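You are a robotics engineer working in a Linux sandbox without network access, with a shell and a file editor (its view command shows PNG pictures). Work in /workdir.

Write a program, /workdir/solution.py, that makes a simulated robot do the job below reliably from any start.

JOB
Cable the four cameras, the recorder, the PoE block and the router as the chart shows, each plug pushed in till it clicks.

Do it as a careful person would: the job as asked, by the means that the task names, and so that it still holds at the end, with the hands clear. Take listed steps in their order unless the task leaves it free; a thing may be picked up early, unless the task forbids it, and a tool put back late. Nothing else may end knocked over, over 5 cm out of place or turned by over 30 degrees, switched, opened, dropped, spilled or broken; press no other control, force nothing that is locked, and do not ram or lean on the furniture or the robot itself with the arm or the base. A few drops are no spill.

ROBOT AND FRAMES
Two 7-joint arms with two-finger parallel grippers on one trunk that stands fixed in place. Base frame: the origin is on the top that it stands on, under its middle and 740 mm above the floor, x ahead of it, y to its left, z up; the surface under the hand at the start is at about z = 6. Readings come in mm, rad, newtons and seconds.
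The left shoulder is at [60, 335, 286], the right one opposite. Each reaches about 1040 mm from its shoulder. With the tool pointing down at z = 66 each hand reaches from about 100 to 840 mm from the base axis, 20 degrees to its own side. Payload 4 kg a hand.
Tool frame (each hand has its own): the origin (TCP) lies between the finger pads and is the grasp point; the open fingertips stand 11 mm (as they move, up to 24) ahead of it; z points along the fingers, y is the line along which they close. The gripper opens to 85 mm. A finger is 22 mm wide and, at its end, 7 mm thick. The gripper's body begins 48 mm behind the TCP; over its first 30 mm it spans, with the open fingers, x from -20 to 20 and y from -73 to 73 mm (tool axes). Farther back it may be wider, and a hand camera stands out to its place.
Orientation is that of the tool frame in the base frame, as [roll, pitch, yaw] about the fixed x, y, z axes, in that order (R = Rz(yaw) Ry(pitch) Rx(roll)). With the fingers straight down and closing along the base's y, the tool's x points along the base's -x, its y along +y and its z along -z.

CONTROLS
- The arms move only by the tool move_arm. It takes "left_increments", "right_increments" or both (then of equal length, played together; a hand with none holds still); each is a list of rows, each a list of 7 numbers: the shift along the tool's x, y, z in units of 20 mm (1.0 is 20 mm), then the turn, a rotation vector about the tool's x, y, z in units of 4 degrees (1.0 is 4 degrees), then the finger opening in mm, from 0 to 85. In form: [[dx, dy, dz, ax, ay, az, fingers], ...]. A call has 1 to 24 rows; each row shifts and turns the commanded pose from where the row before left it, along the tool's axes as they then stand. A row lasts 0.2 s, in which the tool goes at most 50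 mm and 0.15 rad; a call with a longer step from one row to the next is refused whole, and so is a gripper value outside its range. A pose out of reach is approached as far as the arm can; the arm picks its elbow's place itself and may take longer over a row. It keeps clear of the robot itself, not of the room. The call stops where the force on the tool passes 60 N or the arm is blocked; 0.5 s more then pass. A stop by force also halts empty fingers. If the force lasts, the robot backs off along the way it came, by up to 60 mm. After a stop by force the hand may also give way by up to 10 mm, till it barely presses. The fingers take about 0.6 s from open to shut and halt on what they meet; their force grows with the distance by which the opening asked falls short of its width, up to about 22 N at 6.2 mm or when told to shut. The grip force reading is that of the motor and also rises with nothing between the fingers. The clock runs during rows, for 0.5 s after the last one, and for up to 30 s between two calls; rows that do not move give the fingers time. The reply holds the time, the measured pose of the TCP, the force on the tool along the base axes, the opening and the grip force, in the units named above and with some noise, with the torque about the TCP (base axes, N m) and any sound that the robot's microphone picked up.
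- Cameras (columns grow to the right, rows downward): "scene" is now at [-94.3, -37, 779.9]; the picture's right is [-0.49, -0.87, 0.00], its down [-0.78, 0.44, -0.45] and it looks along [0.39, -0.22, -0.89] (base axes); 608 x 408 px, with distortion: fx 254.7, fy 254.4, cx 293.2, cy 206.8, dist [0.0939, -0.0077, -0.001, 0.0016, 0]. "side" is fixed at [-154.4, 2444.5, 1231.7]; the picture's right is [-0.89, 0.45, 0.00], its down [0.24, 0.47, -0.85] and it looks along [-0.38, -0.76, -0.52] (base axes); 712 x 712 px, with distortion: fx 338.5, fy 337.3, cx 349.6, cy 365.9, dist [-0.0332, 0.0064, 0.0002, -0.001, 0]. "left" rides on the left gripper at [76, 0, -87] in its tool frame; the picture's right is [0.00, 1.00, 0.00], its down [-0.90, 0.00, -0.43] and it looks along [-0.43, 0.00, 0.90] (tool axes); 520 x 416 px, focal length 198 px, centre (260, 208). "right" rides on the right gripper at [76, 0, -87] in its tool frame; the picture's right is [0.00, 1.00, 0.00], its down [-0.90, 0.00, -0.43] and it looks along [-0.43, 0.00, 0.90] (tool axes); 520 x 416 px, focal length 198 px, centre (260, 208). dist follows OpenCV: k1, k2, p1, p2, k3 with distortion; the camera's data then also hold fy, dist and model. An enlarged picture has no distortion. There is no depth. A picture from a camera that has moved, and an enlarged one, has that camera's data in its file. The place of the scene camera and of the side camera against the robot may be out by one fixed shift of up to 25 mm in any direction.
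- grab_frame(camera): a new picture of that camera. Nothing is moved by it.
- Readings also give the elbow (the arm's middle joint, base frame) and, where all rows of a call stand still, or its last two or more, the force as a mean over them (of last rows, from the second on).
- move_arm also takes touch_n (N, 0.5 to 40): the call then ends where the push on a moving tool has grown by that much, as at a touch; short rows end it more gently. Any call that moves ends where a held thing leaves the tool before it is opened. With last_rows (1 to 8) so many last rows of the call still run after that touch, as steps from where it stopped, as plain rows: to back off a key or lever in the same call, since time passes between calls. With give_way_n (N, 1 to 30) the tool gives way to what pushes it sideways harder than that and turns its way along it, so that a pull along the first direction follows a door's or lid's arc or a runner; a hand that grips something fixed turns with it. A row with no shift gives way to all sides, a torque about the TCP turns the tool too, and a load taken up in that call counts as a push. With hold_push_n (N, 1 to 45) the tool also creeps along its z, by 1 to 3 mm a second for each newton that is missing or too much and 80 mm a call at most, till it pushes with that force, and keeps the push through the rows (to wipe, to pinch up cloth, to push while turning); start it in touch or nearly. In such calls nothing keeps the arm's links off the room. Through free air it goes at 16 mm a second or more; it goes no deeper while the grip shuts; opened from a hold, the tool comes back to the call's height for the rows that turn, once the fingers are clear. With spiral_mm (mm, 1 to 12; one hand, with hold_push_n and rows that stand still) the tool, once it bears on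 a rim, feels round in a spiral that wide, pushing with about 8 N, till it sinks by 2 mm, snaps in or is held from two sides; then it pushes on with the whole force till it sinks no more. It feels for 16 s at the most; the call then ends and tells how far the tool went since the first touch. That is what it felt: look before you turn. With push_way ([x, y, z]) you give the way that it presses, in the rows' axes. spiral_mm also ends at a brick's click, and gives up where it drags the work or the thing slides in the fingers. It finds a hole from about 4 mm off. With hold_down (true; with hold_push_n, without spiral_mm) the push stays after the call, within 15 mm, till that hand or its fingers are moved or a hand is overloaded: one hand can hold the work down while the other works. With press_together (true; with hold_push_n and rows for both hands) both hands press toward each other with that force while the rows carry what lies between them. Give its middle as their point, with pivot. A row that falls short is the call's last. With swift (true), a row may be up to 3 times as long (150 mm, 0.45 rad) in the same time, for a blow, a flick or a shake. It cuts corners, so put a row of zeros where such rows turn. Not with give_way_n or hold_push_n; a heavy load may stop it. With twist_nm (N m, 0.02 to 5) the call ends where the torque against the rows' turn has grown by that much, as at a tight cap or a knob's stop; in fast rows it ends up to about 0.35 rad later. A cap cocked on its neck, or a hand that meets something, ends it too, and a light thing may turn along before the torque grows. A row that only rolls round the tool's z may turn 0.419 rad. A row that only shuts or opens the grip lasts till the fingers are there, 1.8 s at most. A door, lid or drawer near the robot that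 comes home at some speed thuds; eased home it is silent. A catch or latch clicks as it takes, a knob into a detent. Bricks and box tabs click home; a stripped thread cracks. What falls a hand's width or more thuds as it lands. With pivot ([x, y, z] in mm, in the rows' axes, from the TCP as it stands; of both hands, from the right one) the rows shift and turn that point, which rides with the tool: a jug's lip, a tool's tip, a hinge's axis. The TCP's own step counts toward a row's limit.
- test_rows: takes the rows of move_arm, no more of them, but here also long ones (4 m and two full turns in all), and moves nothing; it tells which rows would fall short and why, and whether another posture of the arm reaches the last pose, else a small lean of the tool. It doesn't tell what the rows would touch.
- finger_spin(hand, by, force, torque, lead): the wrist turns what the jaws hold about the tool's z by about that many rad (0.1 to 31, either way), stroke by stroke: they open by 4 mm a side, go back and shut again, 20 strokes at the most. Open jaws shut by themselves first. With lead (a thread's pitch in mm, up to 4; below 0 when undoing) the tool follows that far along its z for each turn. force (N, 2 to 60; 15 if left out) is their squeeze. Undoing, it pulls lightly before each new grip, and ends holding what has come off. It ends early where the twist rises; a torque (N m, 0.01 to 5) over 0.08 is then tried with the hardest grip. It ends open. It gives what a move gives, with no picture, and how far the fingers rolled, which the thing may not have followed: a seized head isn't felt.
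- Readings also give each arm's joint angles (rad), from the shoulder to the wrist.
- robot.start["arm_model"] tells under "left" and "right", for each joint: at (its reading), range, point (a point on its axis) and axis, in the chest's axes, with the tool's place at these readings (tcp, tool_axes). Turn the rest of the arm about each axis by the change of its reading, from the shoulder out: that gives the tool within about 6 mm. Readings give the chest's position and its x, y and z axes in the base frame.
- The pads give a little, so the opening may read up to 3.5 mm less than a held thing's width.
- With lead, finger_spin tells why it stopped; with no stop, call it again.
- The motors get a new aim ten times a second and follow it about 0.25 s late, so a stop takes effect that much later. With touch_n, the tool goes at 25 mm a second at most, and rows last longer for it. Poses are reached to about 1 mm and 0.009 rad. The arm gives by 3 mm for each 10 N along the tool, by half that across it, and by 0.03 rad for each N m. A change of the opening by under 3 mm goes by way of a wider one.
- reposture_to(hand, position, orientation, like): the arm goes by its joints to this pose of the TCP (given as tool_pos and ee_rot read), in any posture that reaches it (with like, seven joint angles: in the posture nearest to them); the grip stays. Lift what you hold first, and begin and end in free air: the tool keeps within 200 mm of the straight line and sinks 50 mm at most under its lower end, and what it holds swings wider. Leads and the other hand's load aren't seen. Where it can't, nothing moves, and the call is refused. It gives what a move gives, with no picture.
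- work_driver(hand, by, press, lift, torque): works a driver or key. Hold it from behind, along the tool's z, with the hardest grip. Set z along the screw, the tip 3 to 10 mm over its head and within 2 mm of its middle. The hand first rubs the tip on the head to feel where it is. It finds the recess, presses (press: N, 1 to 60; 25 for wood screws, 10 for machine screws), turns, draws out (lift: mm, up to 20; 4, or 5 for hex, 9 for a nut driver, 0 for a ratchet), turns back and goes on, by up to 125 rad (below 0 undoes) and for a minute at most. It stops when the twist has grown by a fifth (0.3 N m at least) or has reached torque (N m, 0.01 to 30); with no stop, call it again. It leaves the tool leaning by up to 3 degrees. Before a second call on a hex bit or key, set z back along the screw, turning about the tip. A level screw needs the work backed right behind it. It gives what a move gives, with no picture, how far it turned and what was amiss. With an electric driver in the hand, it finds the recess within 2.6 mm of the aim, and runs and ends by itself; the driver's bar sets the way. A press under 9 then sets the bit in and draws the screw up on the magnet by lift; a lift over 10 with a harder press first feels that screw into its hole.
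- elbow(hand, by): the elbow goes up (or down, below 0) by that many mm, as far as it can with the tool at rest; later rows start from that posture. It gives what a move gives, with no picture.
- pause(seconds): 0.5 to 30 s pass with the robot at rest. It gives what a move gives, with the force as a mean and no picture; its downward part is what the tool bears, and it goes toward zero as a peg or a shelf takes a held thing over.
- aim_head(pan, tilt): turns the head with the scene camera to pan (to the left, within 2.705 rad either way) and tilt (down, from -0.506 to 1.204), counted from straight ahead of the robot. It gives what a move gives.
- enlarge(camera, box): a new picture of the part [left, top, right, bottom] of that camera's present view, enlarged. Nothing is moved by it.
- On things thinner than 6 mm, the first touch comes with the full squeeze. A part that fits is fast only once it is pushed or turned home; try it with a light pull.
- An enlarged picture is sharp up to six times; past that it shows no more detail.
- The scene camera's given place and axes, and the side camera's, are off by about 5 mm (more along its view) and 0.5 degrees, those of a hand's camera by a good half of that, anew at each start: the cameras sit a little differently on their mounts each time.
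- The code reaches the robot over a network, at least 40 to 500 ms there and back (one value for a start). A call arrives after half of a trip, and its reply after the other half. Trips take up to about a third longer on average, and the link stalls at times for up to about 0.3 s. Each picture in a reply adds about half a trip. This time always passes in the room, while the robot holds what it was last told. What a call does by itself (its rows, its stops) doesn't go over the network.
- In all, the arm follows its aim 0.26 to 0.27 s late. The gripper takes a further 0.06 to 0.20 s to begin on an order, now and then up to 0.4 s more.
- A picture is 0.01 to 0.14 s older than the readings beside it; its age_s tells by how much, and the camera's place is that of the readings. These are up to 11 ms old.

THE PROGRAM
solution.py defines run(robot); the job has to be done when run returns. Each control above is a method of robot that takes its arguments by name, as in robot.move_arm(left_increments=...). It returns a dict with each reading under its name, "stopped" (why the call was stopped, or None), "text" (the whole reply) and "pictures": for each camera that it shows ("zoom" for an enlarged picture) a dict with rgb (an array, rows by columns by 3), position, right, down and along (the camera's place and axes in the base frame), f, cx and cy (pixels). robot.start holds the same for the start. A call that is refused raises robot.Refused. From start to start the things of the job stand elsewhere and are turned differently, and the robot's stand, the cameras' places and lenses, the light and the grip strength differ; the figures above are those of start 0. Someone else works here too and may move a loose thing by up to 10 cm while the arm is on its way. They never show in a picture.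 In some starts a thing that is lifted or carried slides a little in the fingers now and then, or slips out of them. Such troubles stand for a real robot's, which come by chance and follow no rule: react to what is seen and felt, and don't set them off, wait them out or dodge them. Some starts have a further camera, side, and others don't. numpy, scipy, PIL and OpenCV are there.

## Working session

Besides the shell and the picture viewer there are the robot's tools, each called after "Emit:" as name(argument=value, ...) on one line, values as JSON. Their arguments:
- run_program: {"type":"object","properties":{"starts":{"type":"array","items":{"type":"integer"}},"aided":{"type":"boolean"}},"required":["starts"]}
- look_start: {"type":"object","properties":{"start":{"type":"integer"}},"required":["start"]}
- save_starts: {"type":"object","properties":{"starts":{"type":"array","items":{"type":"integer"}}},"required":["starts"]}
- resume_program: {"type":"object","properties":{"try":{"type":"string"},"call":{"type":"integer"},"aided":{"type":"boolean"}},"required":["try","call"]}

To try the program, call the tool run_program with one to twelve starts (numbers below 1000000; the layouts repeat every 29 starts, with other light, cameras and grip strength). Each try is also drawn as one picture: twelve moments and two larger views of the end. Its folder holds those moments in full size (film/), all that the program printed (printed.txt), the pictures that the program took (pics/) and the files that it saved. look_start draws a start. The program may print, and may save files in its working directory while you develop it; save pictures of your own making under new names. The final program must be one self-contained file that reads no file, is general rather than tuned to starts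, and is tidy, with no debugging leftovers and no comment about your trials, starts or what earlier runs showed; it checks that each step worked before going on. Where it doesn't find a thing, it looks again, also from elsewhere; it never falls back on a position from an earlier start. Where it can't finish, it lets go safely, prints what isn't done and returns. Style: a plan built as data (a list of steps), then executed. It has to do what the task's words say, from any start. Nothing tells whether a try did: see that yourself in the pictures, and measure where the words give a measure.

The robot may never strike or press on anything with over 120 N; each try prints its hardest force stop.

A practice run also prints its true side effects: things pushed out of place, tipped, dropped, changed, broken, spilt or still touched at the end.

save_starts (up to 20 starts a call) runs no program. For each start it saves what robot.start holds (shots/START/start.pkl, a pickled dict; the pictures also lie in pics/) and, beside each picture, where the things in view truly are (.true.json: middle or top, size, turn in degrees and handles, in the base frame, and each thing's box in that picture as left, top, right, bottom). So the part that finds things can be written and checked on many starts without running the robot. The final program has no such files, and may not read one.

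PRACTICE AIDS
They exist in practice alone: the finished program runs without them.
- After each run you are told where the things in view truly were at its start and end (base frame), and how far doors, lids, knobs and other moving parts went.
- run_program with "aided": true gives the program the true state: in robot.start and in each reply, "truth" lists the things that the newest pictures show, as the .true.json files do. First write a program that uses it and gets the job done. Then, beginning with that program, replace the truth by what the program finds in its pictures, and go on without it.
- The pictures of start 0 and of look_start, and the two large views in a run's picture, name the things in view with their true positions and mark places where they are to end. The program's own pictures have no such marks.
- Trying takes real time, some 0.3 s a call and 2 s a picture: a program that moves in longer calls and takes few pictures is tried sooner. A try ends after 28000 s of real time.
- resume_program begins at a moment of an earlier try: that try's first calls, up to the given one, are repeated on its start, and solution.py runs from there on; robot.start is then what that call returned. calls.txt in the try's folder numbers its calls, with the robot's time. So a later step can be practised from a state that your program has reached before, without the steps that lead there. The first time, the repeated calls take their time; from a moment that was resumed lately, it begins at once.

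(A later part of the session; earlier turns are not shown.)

View /workdir/v/a.png

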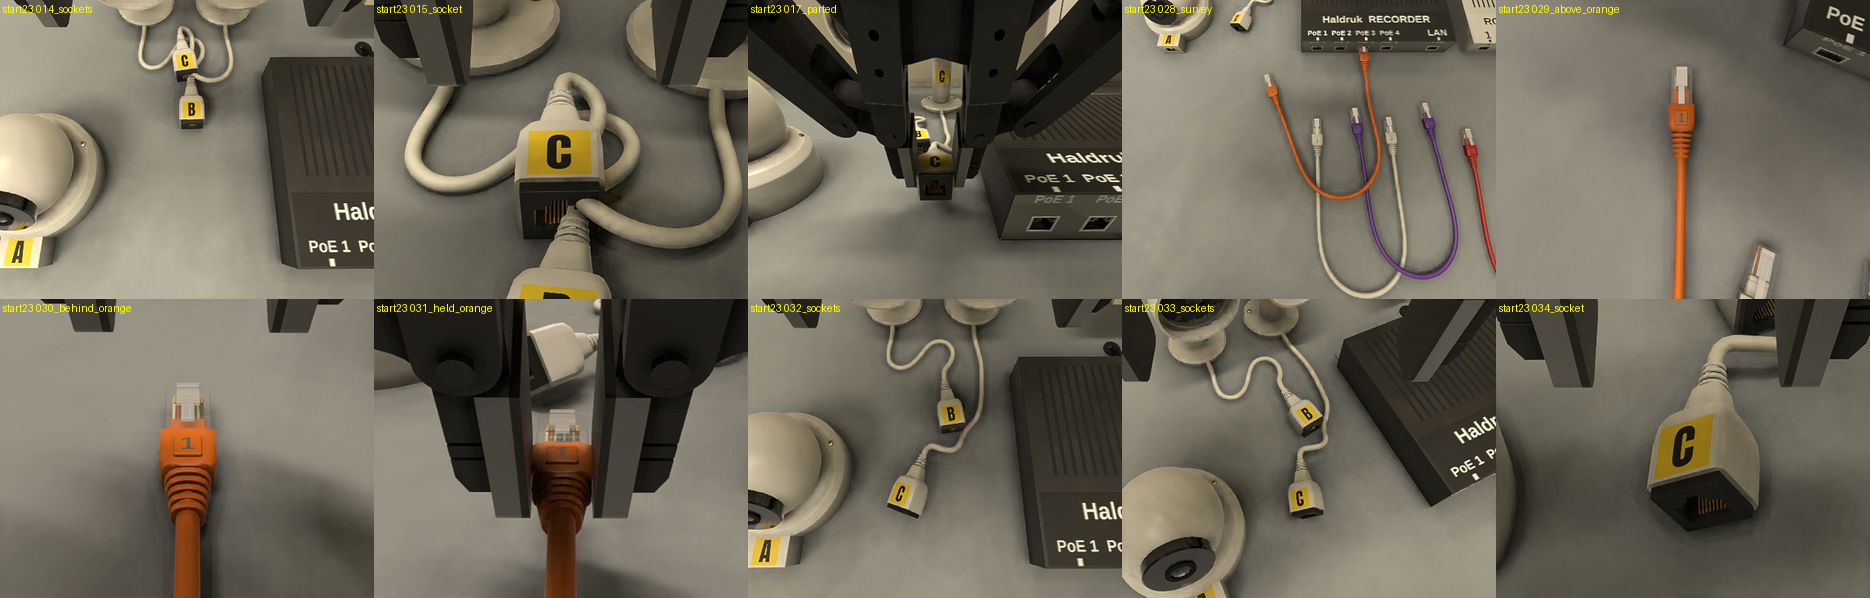

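```bash
cd /workdir && wc src/*.py && cat dev/b.sh
```

```text
  254  1296 11018 src/a_base.py
  124   815  6831 src/b_pattern.py
   97   702  5326 src/c_plugs.py
   50   327  2462 src/c_sockets.py
  102   704  5086 src/c_things.py
  234  1428 12899 src/d_arm.py
   94   612  5360 src/e_scene.py
  196  1203  9000 src/f_holds.py
  723  4236 37456 src/g_job.py
   11    38   423 src/y_dev.py
   30   154  1350 src/z_exp.py
   23    49  1208 src/z_survey.py
 1938 11564 98419 total
#!/bin/bash
cd /workdir; dev/build.sh src/e_scene.py src/f_holds.py src/g_job.py "$@" && python3 dev/lint.py
```

```bash
cd /workdir && cat src/a_base.py src/d_arm.py
```

```text
"""Cables four cameras, a recorder, a PoE block and a router with six patch leads.

The hand cameras find everything. Lengths are in mm and, unless said otherwise, angles in degrees.
A thing's own frame has x along the way a plug goes in, y to the left and z up.
"""
import itertools
import pickle  #dev
import re
import time  #dev
from collections import namedtuple
from contextlib import contextmanager, suppress

import cv2
import numpy as np
from scipy import ndimage
from scipy.optimize import least_squares
from scipy.spatial.transform import Rotation

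X, Y, Z = np.eye(3)
DOWN = np.diag([-1.0, 1.0, -1.0])
LOG = []  #dev
def note(*a):  #dev
    with open('log.txt', 'a') as f:  #dev
        print('%6.1f' % (LOG[0].reply['time'] if LOG else 0), *[np.round(x, 2).tolist() if isinstance(x, (np.ndarray, float, np.floating)) else x for x in a], file=f)  #dev

def keep(view, name, **more):  #dev
    keep.n = getattr(keep, 'n', 0) + 1  #dev
    note('#%d' % keep.n, name)  #dev
    row = LOG[0].row  #dev
    pickle.dump(dict(view.kept, row=row and (row.p, row.R), truth=LOG[0].reply.get('truth'), time=LOG[0].reply['time'], **more), open('%03d_%s.pkl' % (keep.n, name.replace(' ', '')), 'wb'))  #dev


class Trouble(Exception):
    """A step didn't work; the plan may try it again."""


# ---------------------------------------------------------------- geometry

def turn(axis, degrees):
    return Rotation.from_rotvec(np.radians(degrees) * np.asarray(axis, float)).as_matrix()


def angle_of(R):
    return np.degrees(np.arccos(np.clip((np.trace(R) - 1) / 2, -1, 1)))


def wrapped(degrees):
    return (degrees + 180) % 360 - 180


class Pose:
    def __init__(self, p=(0, 0, 0), R=np.eye(3)):
        self.p, self.R = np.array(p, float), R
    def __repr__(self):  #dev
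        return '<%.1f %.1f %.1f | %.1f %.1f %.1f>' % (*self.p, *self.angles)  #dev

    @staticmethod
    def at(p, heading=0.0, dip=0.0, roll=0.0):
        return Pose(p, Rotation.from_euler('ZYX', [heading, dip, roll], degrees=True).as_matrix())

    @property
    def angles(self):
        """Heading, dip (nose down) and roll."""
        R = self.R
        return np.degrees([np.arctan2(R[1, 0], R[0, 0]), -np.arcsin(np.clip(R[2, 0], -1, 1)),
                           np.arctan2(R[2, 1], R[2, 2])])

    @property
    def heading(self):
        return self.angles[0]

    def __mul__(self, other):
        return Pose(self.p + self.R @ other.p, self.R @ other.R)

    def __call__(self, points):
        return self.p + np.asarray(points, float) @ self.R.T

    def inverse(self):
        return Pose(-self.R.T @ self.p, self.R.T)

    def moved(self, x=0.0, y=0.0, z=0.0):
        """Shifted along the base's axes."""
        return Pose(self.p + [x, y, z], self.R)

    def ahead(self, x=0.0, y=0.0, z=0.0):
        """Shifted along its own axes."""
        return Pose(self([x, y, z]), self.R)

    def at_height(self, z):
        return self.moved(z=z - self.p[2])

    def level(self):
        return Pose.at(self.p, self.heading)

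    def between(self, goal, part):
        swing = Rotation.from_matrix(self.R.T @ goal.R).as_rotvec()
        return Pose(self.p + (goal.p - self.p) * part, self.R @ Rotation.from_rotvec(swing * part).as_matrix())

    def nearest_towards(self, goal, pose):
        """The pose on the line to the goal that is nearest to the given one."""
        way = goal.p - self.p
        return self.between(goal, (pose.p - self.p) @ way / max(way @ way, 1e-6))

    def towards(self, goal, mm, degrees):
        """Even steps to the goal, none longer than mm or degrees."""
        swing = Rotation.from_matrix(self.R.T @ goal.R).as_rotvec()
        n = int(np.ceil(max(np.linalg.norm(goal.p - self.p) / mm, np.degrees(np.linalg.norm(swing)) / degrees, 1e-6)))
        parts = np.arange(1, n + 1) / n
        turns = Rotation.from_rotvec(np.outer(parts, swing)).as_matrix()
        return [Pose(self.p + (goal.p - self.p) * u, self.R @ r) for u, r in zip(parts, turns)]


def hand_at(p, heading=0.0, lean=0.0):
    """The fingers point down, or by lean along the heading; the camera trails behind them."""
    return Pose(p, turn(Z, heading) @ turn(Y, -lean) @ DOWN)


class Chain:
    """An arm's kinematics, from the robot's own model of it."""

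    def __init__(self, model, chest):
        self.at = np.array(model['at'])
        self.low, self.high = np.array(model['range']).T
        self.axes = np.array(model['axis'], float)
        self.axes /= np.linalg.norm(self.axes, axis=1)[:, None]
        self.points = np.vstack([model['point'], model['tcp']]) + chest
        self.tool = Rotation.from_matrix(np.array(model['tool_axes']).T).as_matrix()
        points, axes, upright = self.forward(np.zeros(7))
        self.signs, self.upright = np.sign(axes.sum(1)), upright.R
        self.shoulder = np.append(points[0, :2], points[1, 2])
        self.lengths = np.diff(points[1::2, 2])

    def forward(self, q):
        """The joints' points and axes, and the tool's pose."""
        R, t, points, axes = np.eye(3), np.zeros(3), [], []
        turns = Rotation.from_rotvec(self.axes * (q - self.at)[:, None]).as_matrix()
        for axis, point, r in zip(self.axes, self.points, turns):
            points.append(R @ point + t)
            axes.append(R @ axis)
            t, R = t + R @ (point - r @ point), R @ r
        points.append(R @ self.points[7] + t)
        return np.array(points), np.array(axes), Pose(points[7], R @ self.tool)

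    def posture(self, pose, swivel, flipped):
        """Joint angles for a pose, with the elbow swung from its top by swivel; None out of reach."""
        upper, fore, hand = self.lengths
        aim = pose.p.copy()
        for _ in range(3):
            wrist = aim - pose.R[:, 2] * hand - self.shoulder
            span = np.linalg.norm(wrist)
            bend = (span ** 2 - upper ** 2 - fore ** 2) / (2 * upper * fore)
            if abs(bend) > 0.99:
                return None
            way = wrist / span
            up = turn(way, swivel) @ (Z - way * way[2]) / np.hypot(*way[:2])
            along = (span ** 2 + upper ** 2 - fore ** 2) / (2 * span * upper)
            elbow = way * along + up * np.sqrt(1 - along ** 2)
            q = [np.arctan2(elbow[1], elbow[0]), np.arccos(elbow[2])]
            frame = Rotation.from_euler('ZY', q).as_matrix()
            q += [np.arctan2(wrist @ frame[:, 1], wrist @ frame[:, 0]), np.arccos(bend)]
            M = (frame @ Rotation.from_euler('ZY', q[2:]).as_matrix()).T @ pose.R @ self.upright.T
            q += [np.arctan2(M[1, 2], M[0, 2]), np.arccos(np.clip(M[2, 2], -1, 1)), np.arctan2(M[2, 1], -M[2, 0])]
            if flipped:
                q[4:] = q[4] + np.pi, -q[5], q[6] + np.pi
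            q = np.radians(wrapped(np.degrees(q) * self.signs))
            aim += pose.p - self.forward(q)[2].p
        return q

    def follow(self, q, route):
        """The postures that the arm passes through when its tool goes along the route."""
        points, axes, tool = self.forward(q)
        last = tool
        for goal in route:
            for step in last.towards(goal, 20, 6):
                for _ in range(2):
                    J = np.vstack([np.cross(axes, points[7] - points[:7]).T / 1000, axes.T])
                    miss = np.append((step.p - tool.p) / 1000, Rotation.from_matrix(step.R @ tool.R.T).as_rotvec())
                    q = q + J.T @ np.linalg.solve(J @ J.T + 1e-5 * np.eye(6), miss)
                    points, axes, tool = self.forward(q)
                yield q, points, tool, np.linalg.norm(step.p - tool.p)
            last = goal


# ---------------------------------------------------------------- pictures

CAMERA = Pose([76, 0, -87], np.array([[0, 1, 0], [-0.9028, 0, -0.43], [-0.43, 0, 0.9028]]).T)


def fingertips(opening):
    """How far the fingertips stand ahead of the tool's origin."""
    return 24.5 - 13.5 * (opening / 85) ** 2


class View:
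    """A hand camera's picture, placed in the base frame."""

    def __init__(self, picture, opening, correction=Pose(), shift=np.zeros(3)):
        axes = np.array([picture['right'], picture['down'], picture['along']], float).T
        self.given = Pose(picture['position'], Rotation.from_matrix(axes).as_matrix())
        self.camera = self.given.moved(*shift) * correction
        self.tool = self.given.moved(*shift) * CAMERA.inverse()
        self.picture, self.rgb, self.opening, self.blurred = picture, picture['rgb'], opening, {}
        self.kept = dict(pic=picture, opening=opening, corr=(correction.p, correction.R), shift=shift)  #dev
        self.f, self.centre = picture['f'], np.array([picture['cx'], picture['cy']]) - 0.5

    def project(self, points):
        seen = (points - self.camera.p) @ self.camera.R
        return seen[..., :2] / np.maximum(seen[..., 2:], 1.0) * self.f + self.centre

    def cast(self, point, z):
        """Where a point seems to lie on the level z."""
        ray = point - self.camera.p
        return self.camera.p + ray * (z - self.camera.p[2]) / ray[2]

    def sample(self, image, points):
        uv = self.project(points).astype(np.float32)
        return cv2.remap(image, uv[..., 0], uv[..., 1], cv2.INTER_LINEAR, borderMode=cv2.BORDER_REPLICATE)

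    def shows(self, points):
        """Which points lie in the picture and aren't behind the fingers."""
        uv = self.project(points)
        shown = (uv > 0).all(-1) & (uv < np.array(self.rgb.shape[1::-1]) - 1).all(-1)
        eye = self.tool.inverse()(self.camera.p)
        ray = self.tool.inverse()(points) - eye
        for side in (11.0, -11.0):
            part = (side - eye[0]) / np.minimum(ray[..., 0], -1e-6)
            behind_tip = fingertips(self.opening) + 1 - (eye[2] + part * ray[..., 2])
            beside = np.abs(eye[1] + part * ray[..., 1]) - self.opening / 2
            shown &= (part > 1) | (behind_tip < 0) | (beside > 10 + behind_tip) | ((beside < -1) & (behind_tip < 55))
        return shown

    def logs(self, blur=0.0):
        """Logarithms of red, green and blue: their differences don't depend on the light."""
        blur = round(blur, 1)
        if blur not in self.blurred:
            image = self.rgb.astype(np.float32)
            self.blurred[blur] = np.log((cv2.GaussianBlur(image, (0, 0), blur) if blur else image) + 10)
        return self.blurred[blur]


class Plan:
    """A picture of a level as seen from above: rows run along x, columns along y."""

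    def __init__(self, low, high, z, grain):
        self.low, self.grain = np.array(low, float), grain
        x, y = np.meshgrid(np.arange(low[0], high[0], grain), np.arange(low[1], high[1], grain), indexing='ij')
        self.points = np.stack([x, y, np.full_like(x, z)], -1)

    def value(self, image, points):
        cells = (np.asarray(points)[..., :2] - self.low) / self.grain
        return ndimage.map_coordinates(image.astype(np.float32), np.moveaxis(cells, -1, 0), order=1)

    def of(self, view):
        return view.sample(view.logs(), self.points), view.shows(self.points)


# ---------------------------------------------------------------- the arms

FRAME, FOCAL = np.array([520, 416]), 198.2
HAND_BALLS = np.array([[76, 0, -87, 25], [-30, 0, -120, 25], [45, 0, -165, 25], [0, 0, -125, 40],
                       [0, 38, -55, 22], [0, -38, -55, 22], [0, 20, -20, 15], [0, -20, -20, 15],
                       [0, 10, 10, 11], [0, -10, 10, 11]], float)
MAST_BALLS = np.array([[-z / 9, 0, z, 45] for z in range(0, 800, 60)], float)


def balls(points, tool):
    """The arm as balls (x, y, z, radius), from its shoulder to its hand."""
    joints = [points[1], points[3], points[5], tool([0, 0, -165])]
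    links = np.vstack([np.linspace(a, b, n) for a, b, n in zip(joints, joints[1:], (7, 6, 4))])
    return np.vstack([np.column_stack([links, np.full(len(links), 46.0)]),
                      np.column_stack([tool(HAND_BALLS[:, :3]), HAND_BALLS[:, 3]])])


def gap_between(a, b):
    return (np.linalg.norm(a[:, None, :3] - b[None, :, :3], axis=2) - a[:, None, 3] - b[None, :, 3]).min()


class Arm:
    def __init__(self, cell, name):
        self.cell, self.name = cell, name
        self.chain = Chain(cell.reply['arm_model'][name], np.array(cell.reply['chest position']))
        self.side = np.sign(self.chain.shoulder[1])
        self.opening = float(np.clip(self.reading('opening'), 0, 85))
        self.correction, self.shift = Pose(), np.zeros(3)
        self.other, self.parked = None, False
        self.rest = (350, 480, 380) if self.side > 0 else (370, -330, 380)
        self.row = None        # the row's pose by this arm's readings
        self.load = None       # the pose of what it holds, in the tool's frame
        self.aim = self.pose   # the commanded pose; the hand lands a little off it, anew with each move

    def reading(self, what):
        return np.array(self.cell.reply[f'{self.name}_{what}'], float)

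    @property
    def pose(self):
        return Pose(self.reading('tool_pos'), Rotation.from_euler('xyz', self.reading('ee_rot')).as_matrix())

    @property
    def joints(self):
        return self.reading('joint angles')

    def body(self, q=None):
        points, _, tool = self.chain.forward(self.joints if q is None else q)
        return balls(points, tool)

    # ------------------------------------------------------------ planning

    def pedestal(self):
        return np.array([[*self.chain.shoulder[:2], z, 48] for z in range(40, 300, 60)])

    def margin(self, states, other):
        """The least room (mm) along the states, to the surroundings, the robot and the joints' ends."""
        least, hand = 40.0, len(HAND_BALLS)
        fixed = np.vstack([MAST_BALLS, self.other.pedestal(), other])
        own = self.pedestal()
        for q, points, tool, miss in states:
            body = balls(points, tool)[2:]
            ends = np.minimum(q - self.chain.low, self.chain.high - q) * [200, 200, 200, 500, 200, 200, 200]
            least = min(least, gap_between(body, fixed) - 10, gap_between(body[-hand - 4:], own) - 10,
                        40 - 10 * miss, ends.min() - 5)
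            if self.cell.row is not None:
                gaps = room_at(self.cell.row.inverse()(body[:, :3])) - body[:, 3]
                least = min(least, gaps[:-hand].min() - 15, 40 + 10 * gaps[-hand:].min())
            if least < -30:
                break
        return least

    def swing(self, postures):
        """The states on the way through the postures, by the joints."""
        for start, end in zip(postures, postures[1:]):
            for q in np.linspace(start, end, 3 + int(np.abs(end - start).max() * 6))[1:]:
                points, _, tool = self.chain.forward(q)
                yield q, points, tool, max(0.0, 110 - tool.p[2])

    def ratings(self, route, other):
        """(margin along the route, posture) for postures at the route's start."""
        for swivel, flipped in itertools.product((0, -15, 15, -30, 30, -45, 45), (True, False)):
            q = self.chain.posture(route[0], swivel, flipped)
            if q is not None:
                yield self.margin(self.chain.follow(q, route), other) - (swivel / 20) ** 2, q

    def postures(self, route, other):
        return sorted(self.ratings(route, other), key=lambda entry: -entry[0])

    def can(self, route):
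        """Whether some posture has room for the route, once the other arm is out of the way."""
        ends = (self.chain.posture(pose, 0, False) for pose in route)
        if not all(q is not None and q[3] < self.chain.high[3] - 0.04 for q in ends):
            return False
        other = self.other.body(None if self.other.parked else self.other.chain.posture(hand_at(self.other.rest), 0, True))
        return any(margin > 8 for margin, _ in self.ratings(route, other))

    # ------------------------------------------------------------ moving

    def move(self, *route, mm=40, rest=0, opening=None, **options):
        """Goes along the route in straight lines, mm to a row, and rests for some rows; tells if nothing stopped it."""
        self.opening, self.parked = self.opening if opening is None else float(opening), False
        poses, rows, stopped = [self.aim], [], None
        for start, goal in zip((self.aim, *route), route):
            for step in start.towards(goal, mm, min(7.0, max(2.0, mm / 4))):
                change = poses[-1].inverse() * step
                shift = np.round(change.p / 20, 2)   # the robot takes rows to two decimals
                swing = np.round(np.degrees(Rotation.from_matrix(change.R).as_rotvec()) / 4, 2)
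                rows.append([*shift.tolist(), *swing.tolist(), self.opening])
                poses.append(poses[-1] * Pose(shift * 20, Rotation.from_rotvec(np.radians(swing * 4)).as_matrix()))
        rows += [[0.0] * 6 + [self.opening]] * rest
        for first in range(0, len(rows), 24):
            stopped = self.cell.call('move_arm', **{f'{self.name}_increments': rows[first:first + 24]}, **options)['stopped']
            if stopped:
                note('   stopped', self.name, re.sub('.*hand.: ', '', stopped)[:60], self.pose, self.reading('contact_force'))  #dev
                break
        self.aim = poses[-1]
        if stopped:
            row = re.search(r'row (\d+)', stopped)
            row = first + int(row[1]) if row else len(poses)
            touched = 'asked' in stopped and row < len(poses)
            self.aim = poses[row - 1].nearest_towards(poses[row], self.pose) if touched else self.pose
        if route:
            off = self.aim.inverse() * self.pose
            self.aim = self.aim.between(self.pose, 0.2 if np.linalg.norm(off.p) < 2.5 and angle_of(off.R) < 1.5 else 1)
        if stopped and 'left the tool' in stopped:
            self.load = None
            raise Trouble(f'the {self.name} hand lost what it held')
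        return not stopped

    def nudge(self, *route, force, mm=20, opening=None):
        """Goes slowly along the route till it meets that force; tells whether it got to the end."""
        return self.move(*route, mm=mm, opening=opening, touch_n=force)

    def grip(self, opening, rows=4):
        self.move(opening=opening, rest=rows)
        return float(self.reading('opening'))

    def travel(self, *route, then=(), mm=40, opening=None):
        """Goes through free air along the route, in a posture that also suits the poses that come then."""
        other = self.other.body()
        margin = self.margin(self.chain.follow(self.joints, [*route, *then]), other)
        note('   travel', self.name, route[-1], 'margin', margin)  #dev
        if margin < np.clip(self.margin(self.chain.follow(self.joints, [self.pose]), other) - 3, -5, 12):
            route = self.change_posture(route, then, margin, other)
        if not self.move(*route, mm=mm, rest=1, opening=opening) or np.linalg.norm(self.pose.p - route[-1].p) > 12:
            raise Trouble(f'the {self.name} hand did not get where it was sent')

    def change_posture(self, route, then, margin, other):
        """Takes a better posture, high over the route's start, if there is one, and gives the route that is left."""
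        here, choices = self.pose, []
        first = next((i for i, pose in enumerate(route) if np.linalg.norm((pose.p - here.p)[:2]) > 1), len(route) - 1)
        aloft = [q for _, q in self.postures([hand_at((400, self.side * 250, 480))], other)]
        for height, cost in ((140, 0), (280, 3)):
            start, station = (pose.at_height(max(pose.p[2], height)) for pose in (here, route[first]))
            rise = list(self.chain.follow(self.joints, [start]))
            risen, rising = rise[-1][0], self.margin(rise[2:], other) + 15
            for better, q in self.postures([station, *route[first:], *then], other)[:6]:
                by = [min(aloft, key=lambda via: np.linalg.norm(via - end)) for end in (risen, q)]
                for way in ([risen, q], [risen, by[0], q], [risen, *by, q]):
                    room = min(better, rising, self.margin(list(self.swing(way))[1:], other) + 8)
                    choices.append((min(room, 28) - cost - 3 * np.abs(np.diff(way, axis=0)).max(1).sum(), room, start, way))
                    if room > min(better, 28) - 1:
                        break
            if any(room > 26 for _, room, _, _ in choices):
                break
        choices = [choice for choice in choices if choice[1] > max(margin + 4, 0)]
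        if not choices:
            if margin < 0:
                raise Trouble(f'the {self.name} arm has no room for its way')
            return route
        _, room, start, way = max(choices, key=lambda choice: choice[0])
        note('   reposture', self.name, way[-1], len(way), room)  #dev
        self.move(start)
        for q in way[1:]:
            self.swing_to(q)
        return route[first:]

    def swing_to(self, q, splits=3):
        """Goes to the posture by the joints, in parts where the robot refuses the whole."""
        pose, half = self.chain.forward(q)[2], (self.joints + q) / 2
        path = np.array([tool.p for _, _, tool, _ in self.swing([self.joints, q])])
        chord = np.linspace(self.pose.p, pose.p, len(path) + 1)[1:]
        if np.linalg.norm(path - chord, axis=1).max() < 170 and path[:, 2].min() > chord[:, 2].min() - 40 or not splits:
            try:
                self.cell.call('reposture_to', hand=self.name, position=pose.p.tolist(), like=q.tolist(),
                               orientation=Rotation.from_matrix(pose.R).as_euler('xyz').tolist())
                self.aim = self.pose
                return
            except Trouble:
                if not splits:
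                    raise
        self.swing_to(half, splits - 1)
        self.swing_to(q, splits - 1)

    def park(self):
        """Goes up and out to its own side."""
        if not self.parked:
            risen = self.pose.at_height(max(self.pose.p[2], 150))
            goals = [hand_at(self.rest, heading) for heading in (0, -40, 40, -80, 80)]
            self.travel(risen, max(goals, key=lambda goal: min(25, self.margin(
                self.chain.follow(self.joints, [risen, goal]), self.other.body()))))
            self.parked = True

    # ------------------------------------------------------------ looking

    def view(self, picture):
        return View(picture, float(self.reading('opening')), self.correction, self.shift)

    def look(self, target, width):
        """An enlarged picture that spans about width (mm) at the target."""
        seen = (self.pose * CAMERA * self.correction).inverse()(target)
        half = np.clip(width / np.linalg.norm(seen) * FOCAL / FRAME[0], 1 / 6, 1) * FRAME / 2
        middle = np.clip(seen[:2] / max(seen[2], 1.0) * FOCAL + FRAME / 2, half, FRAME - half)
        box = np.round(np.concatenate([middle - half, middle + half])).astype(int).tolist()
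        return self.view(self.cell.call('enlarge', camera=self.name, box=box)['pictures']['zoom'])

    def learn_camera(self):
        """Looks at the recorder from several sides to learn how the camera sits, and where the row is."""
        row = self.cell.row
        middle = row(RECORDER_MARKS[[0, -1]].mean(0))
        poses = [hand_at(middle + offset, heading, lean) for offset, heading, lean in (
            ((40, 80, 110), 0, 0), ((20, 0, 75), -45, 0), ((10, 0, 95), 0, 14), ((20, 0, 75), 45, 0), ((40, -80, 110), 0, 0))]
        self.travel(self.pose.at_height(max(self.pose.p[2], 220)), poses[0].at_height(220), then=poses, opening=85)
        views, offsets = [], []
        for pose in poses:
            self.travel(pose)
            views.append(self.look(middle, 215))
            keep(views[-1], f'{self.name}_cal')  #dev
            offsets.append((self.pose * CAMERA).p - views[-1].given.p)
        self.shift = np.mean(offsets, 0)
        self.correction, self.row = calibrate([View(view.picture, 85, shift=self.shift) for view in views], row)
        self.cell.row = self.row
```

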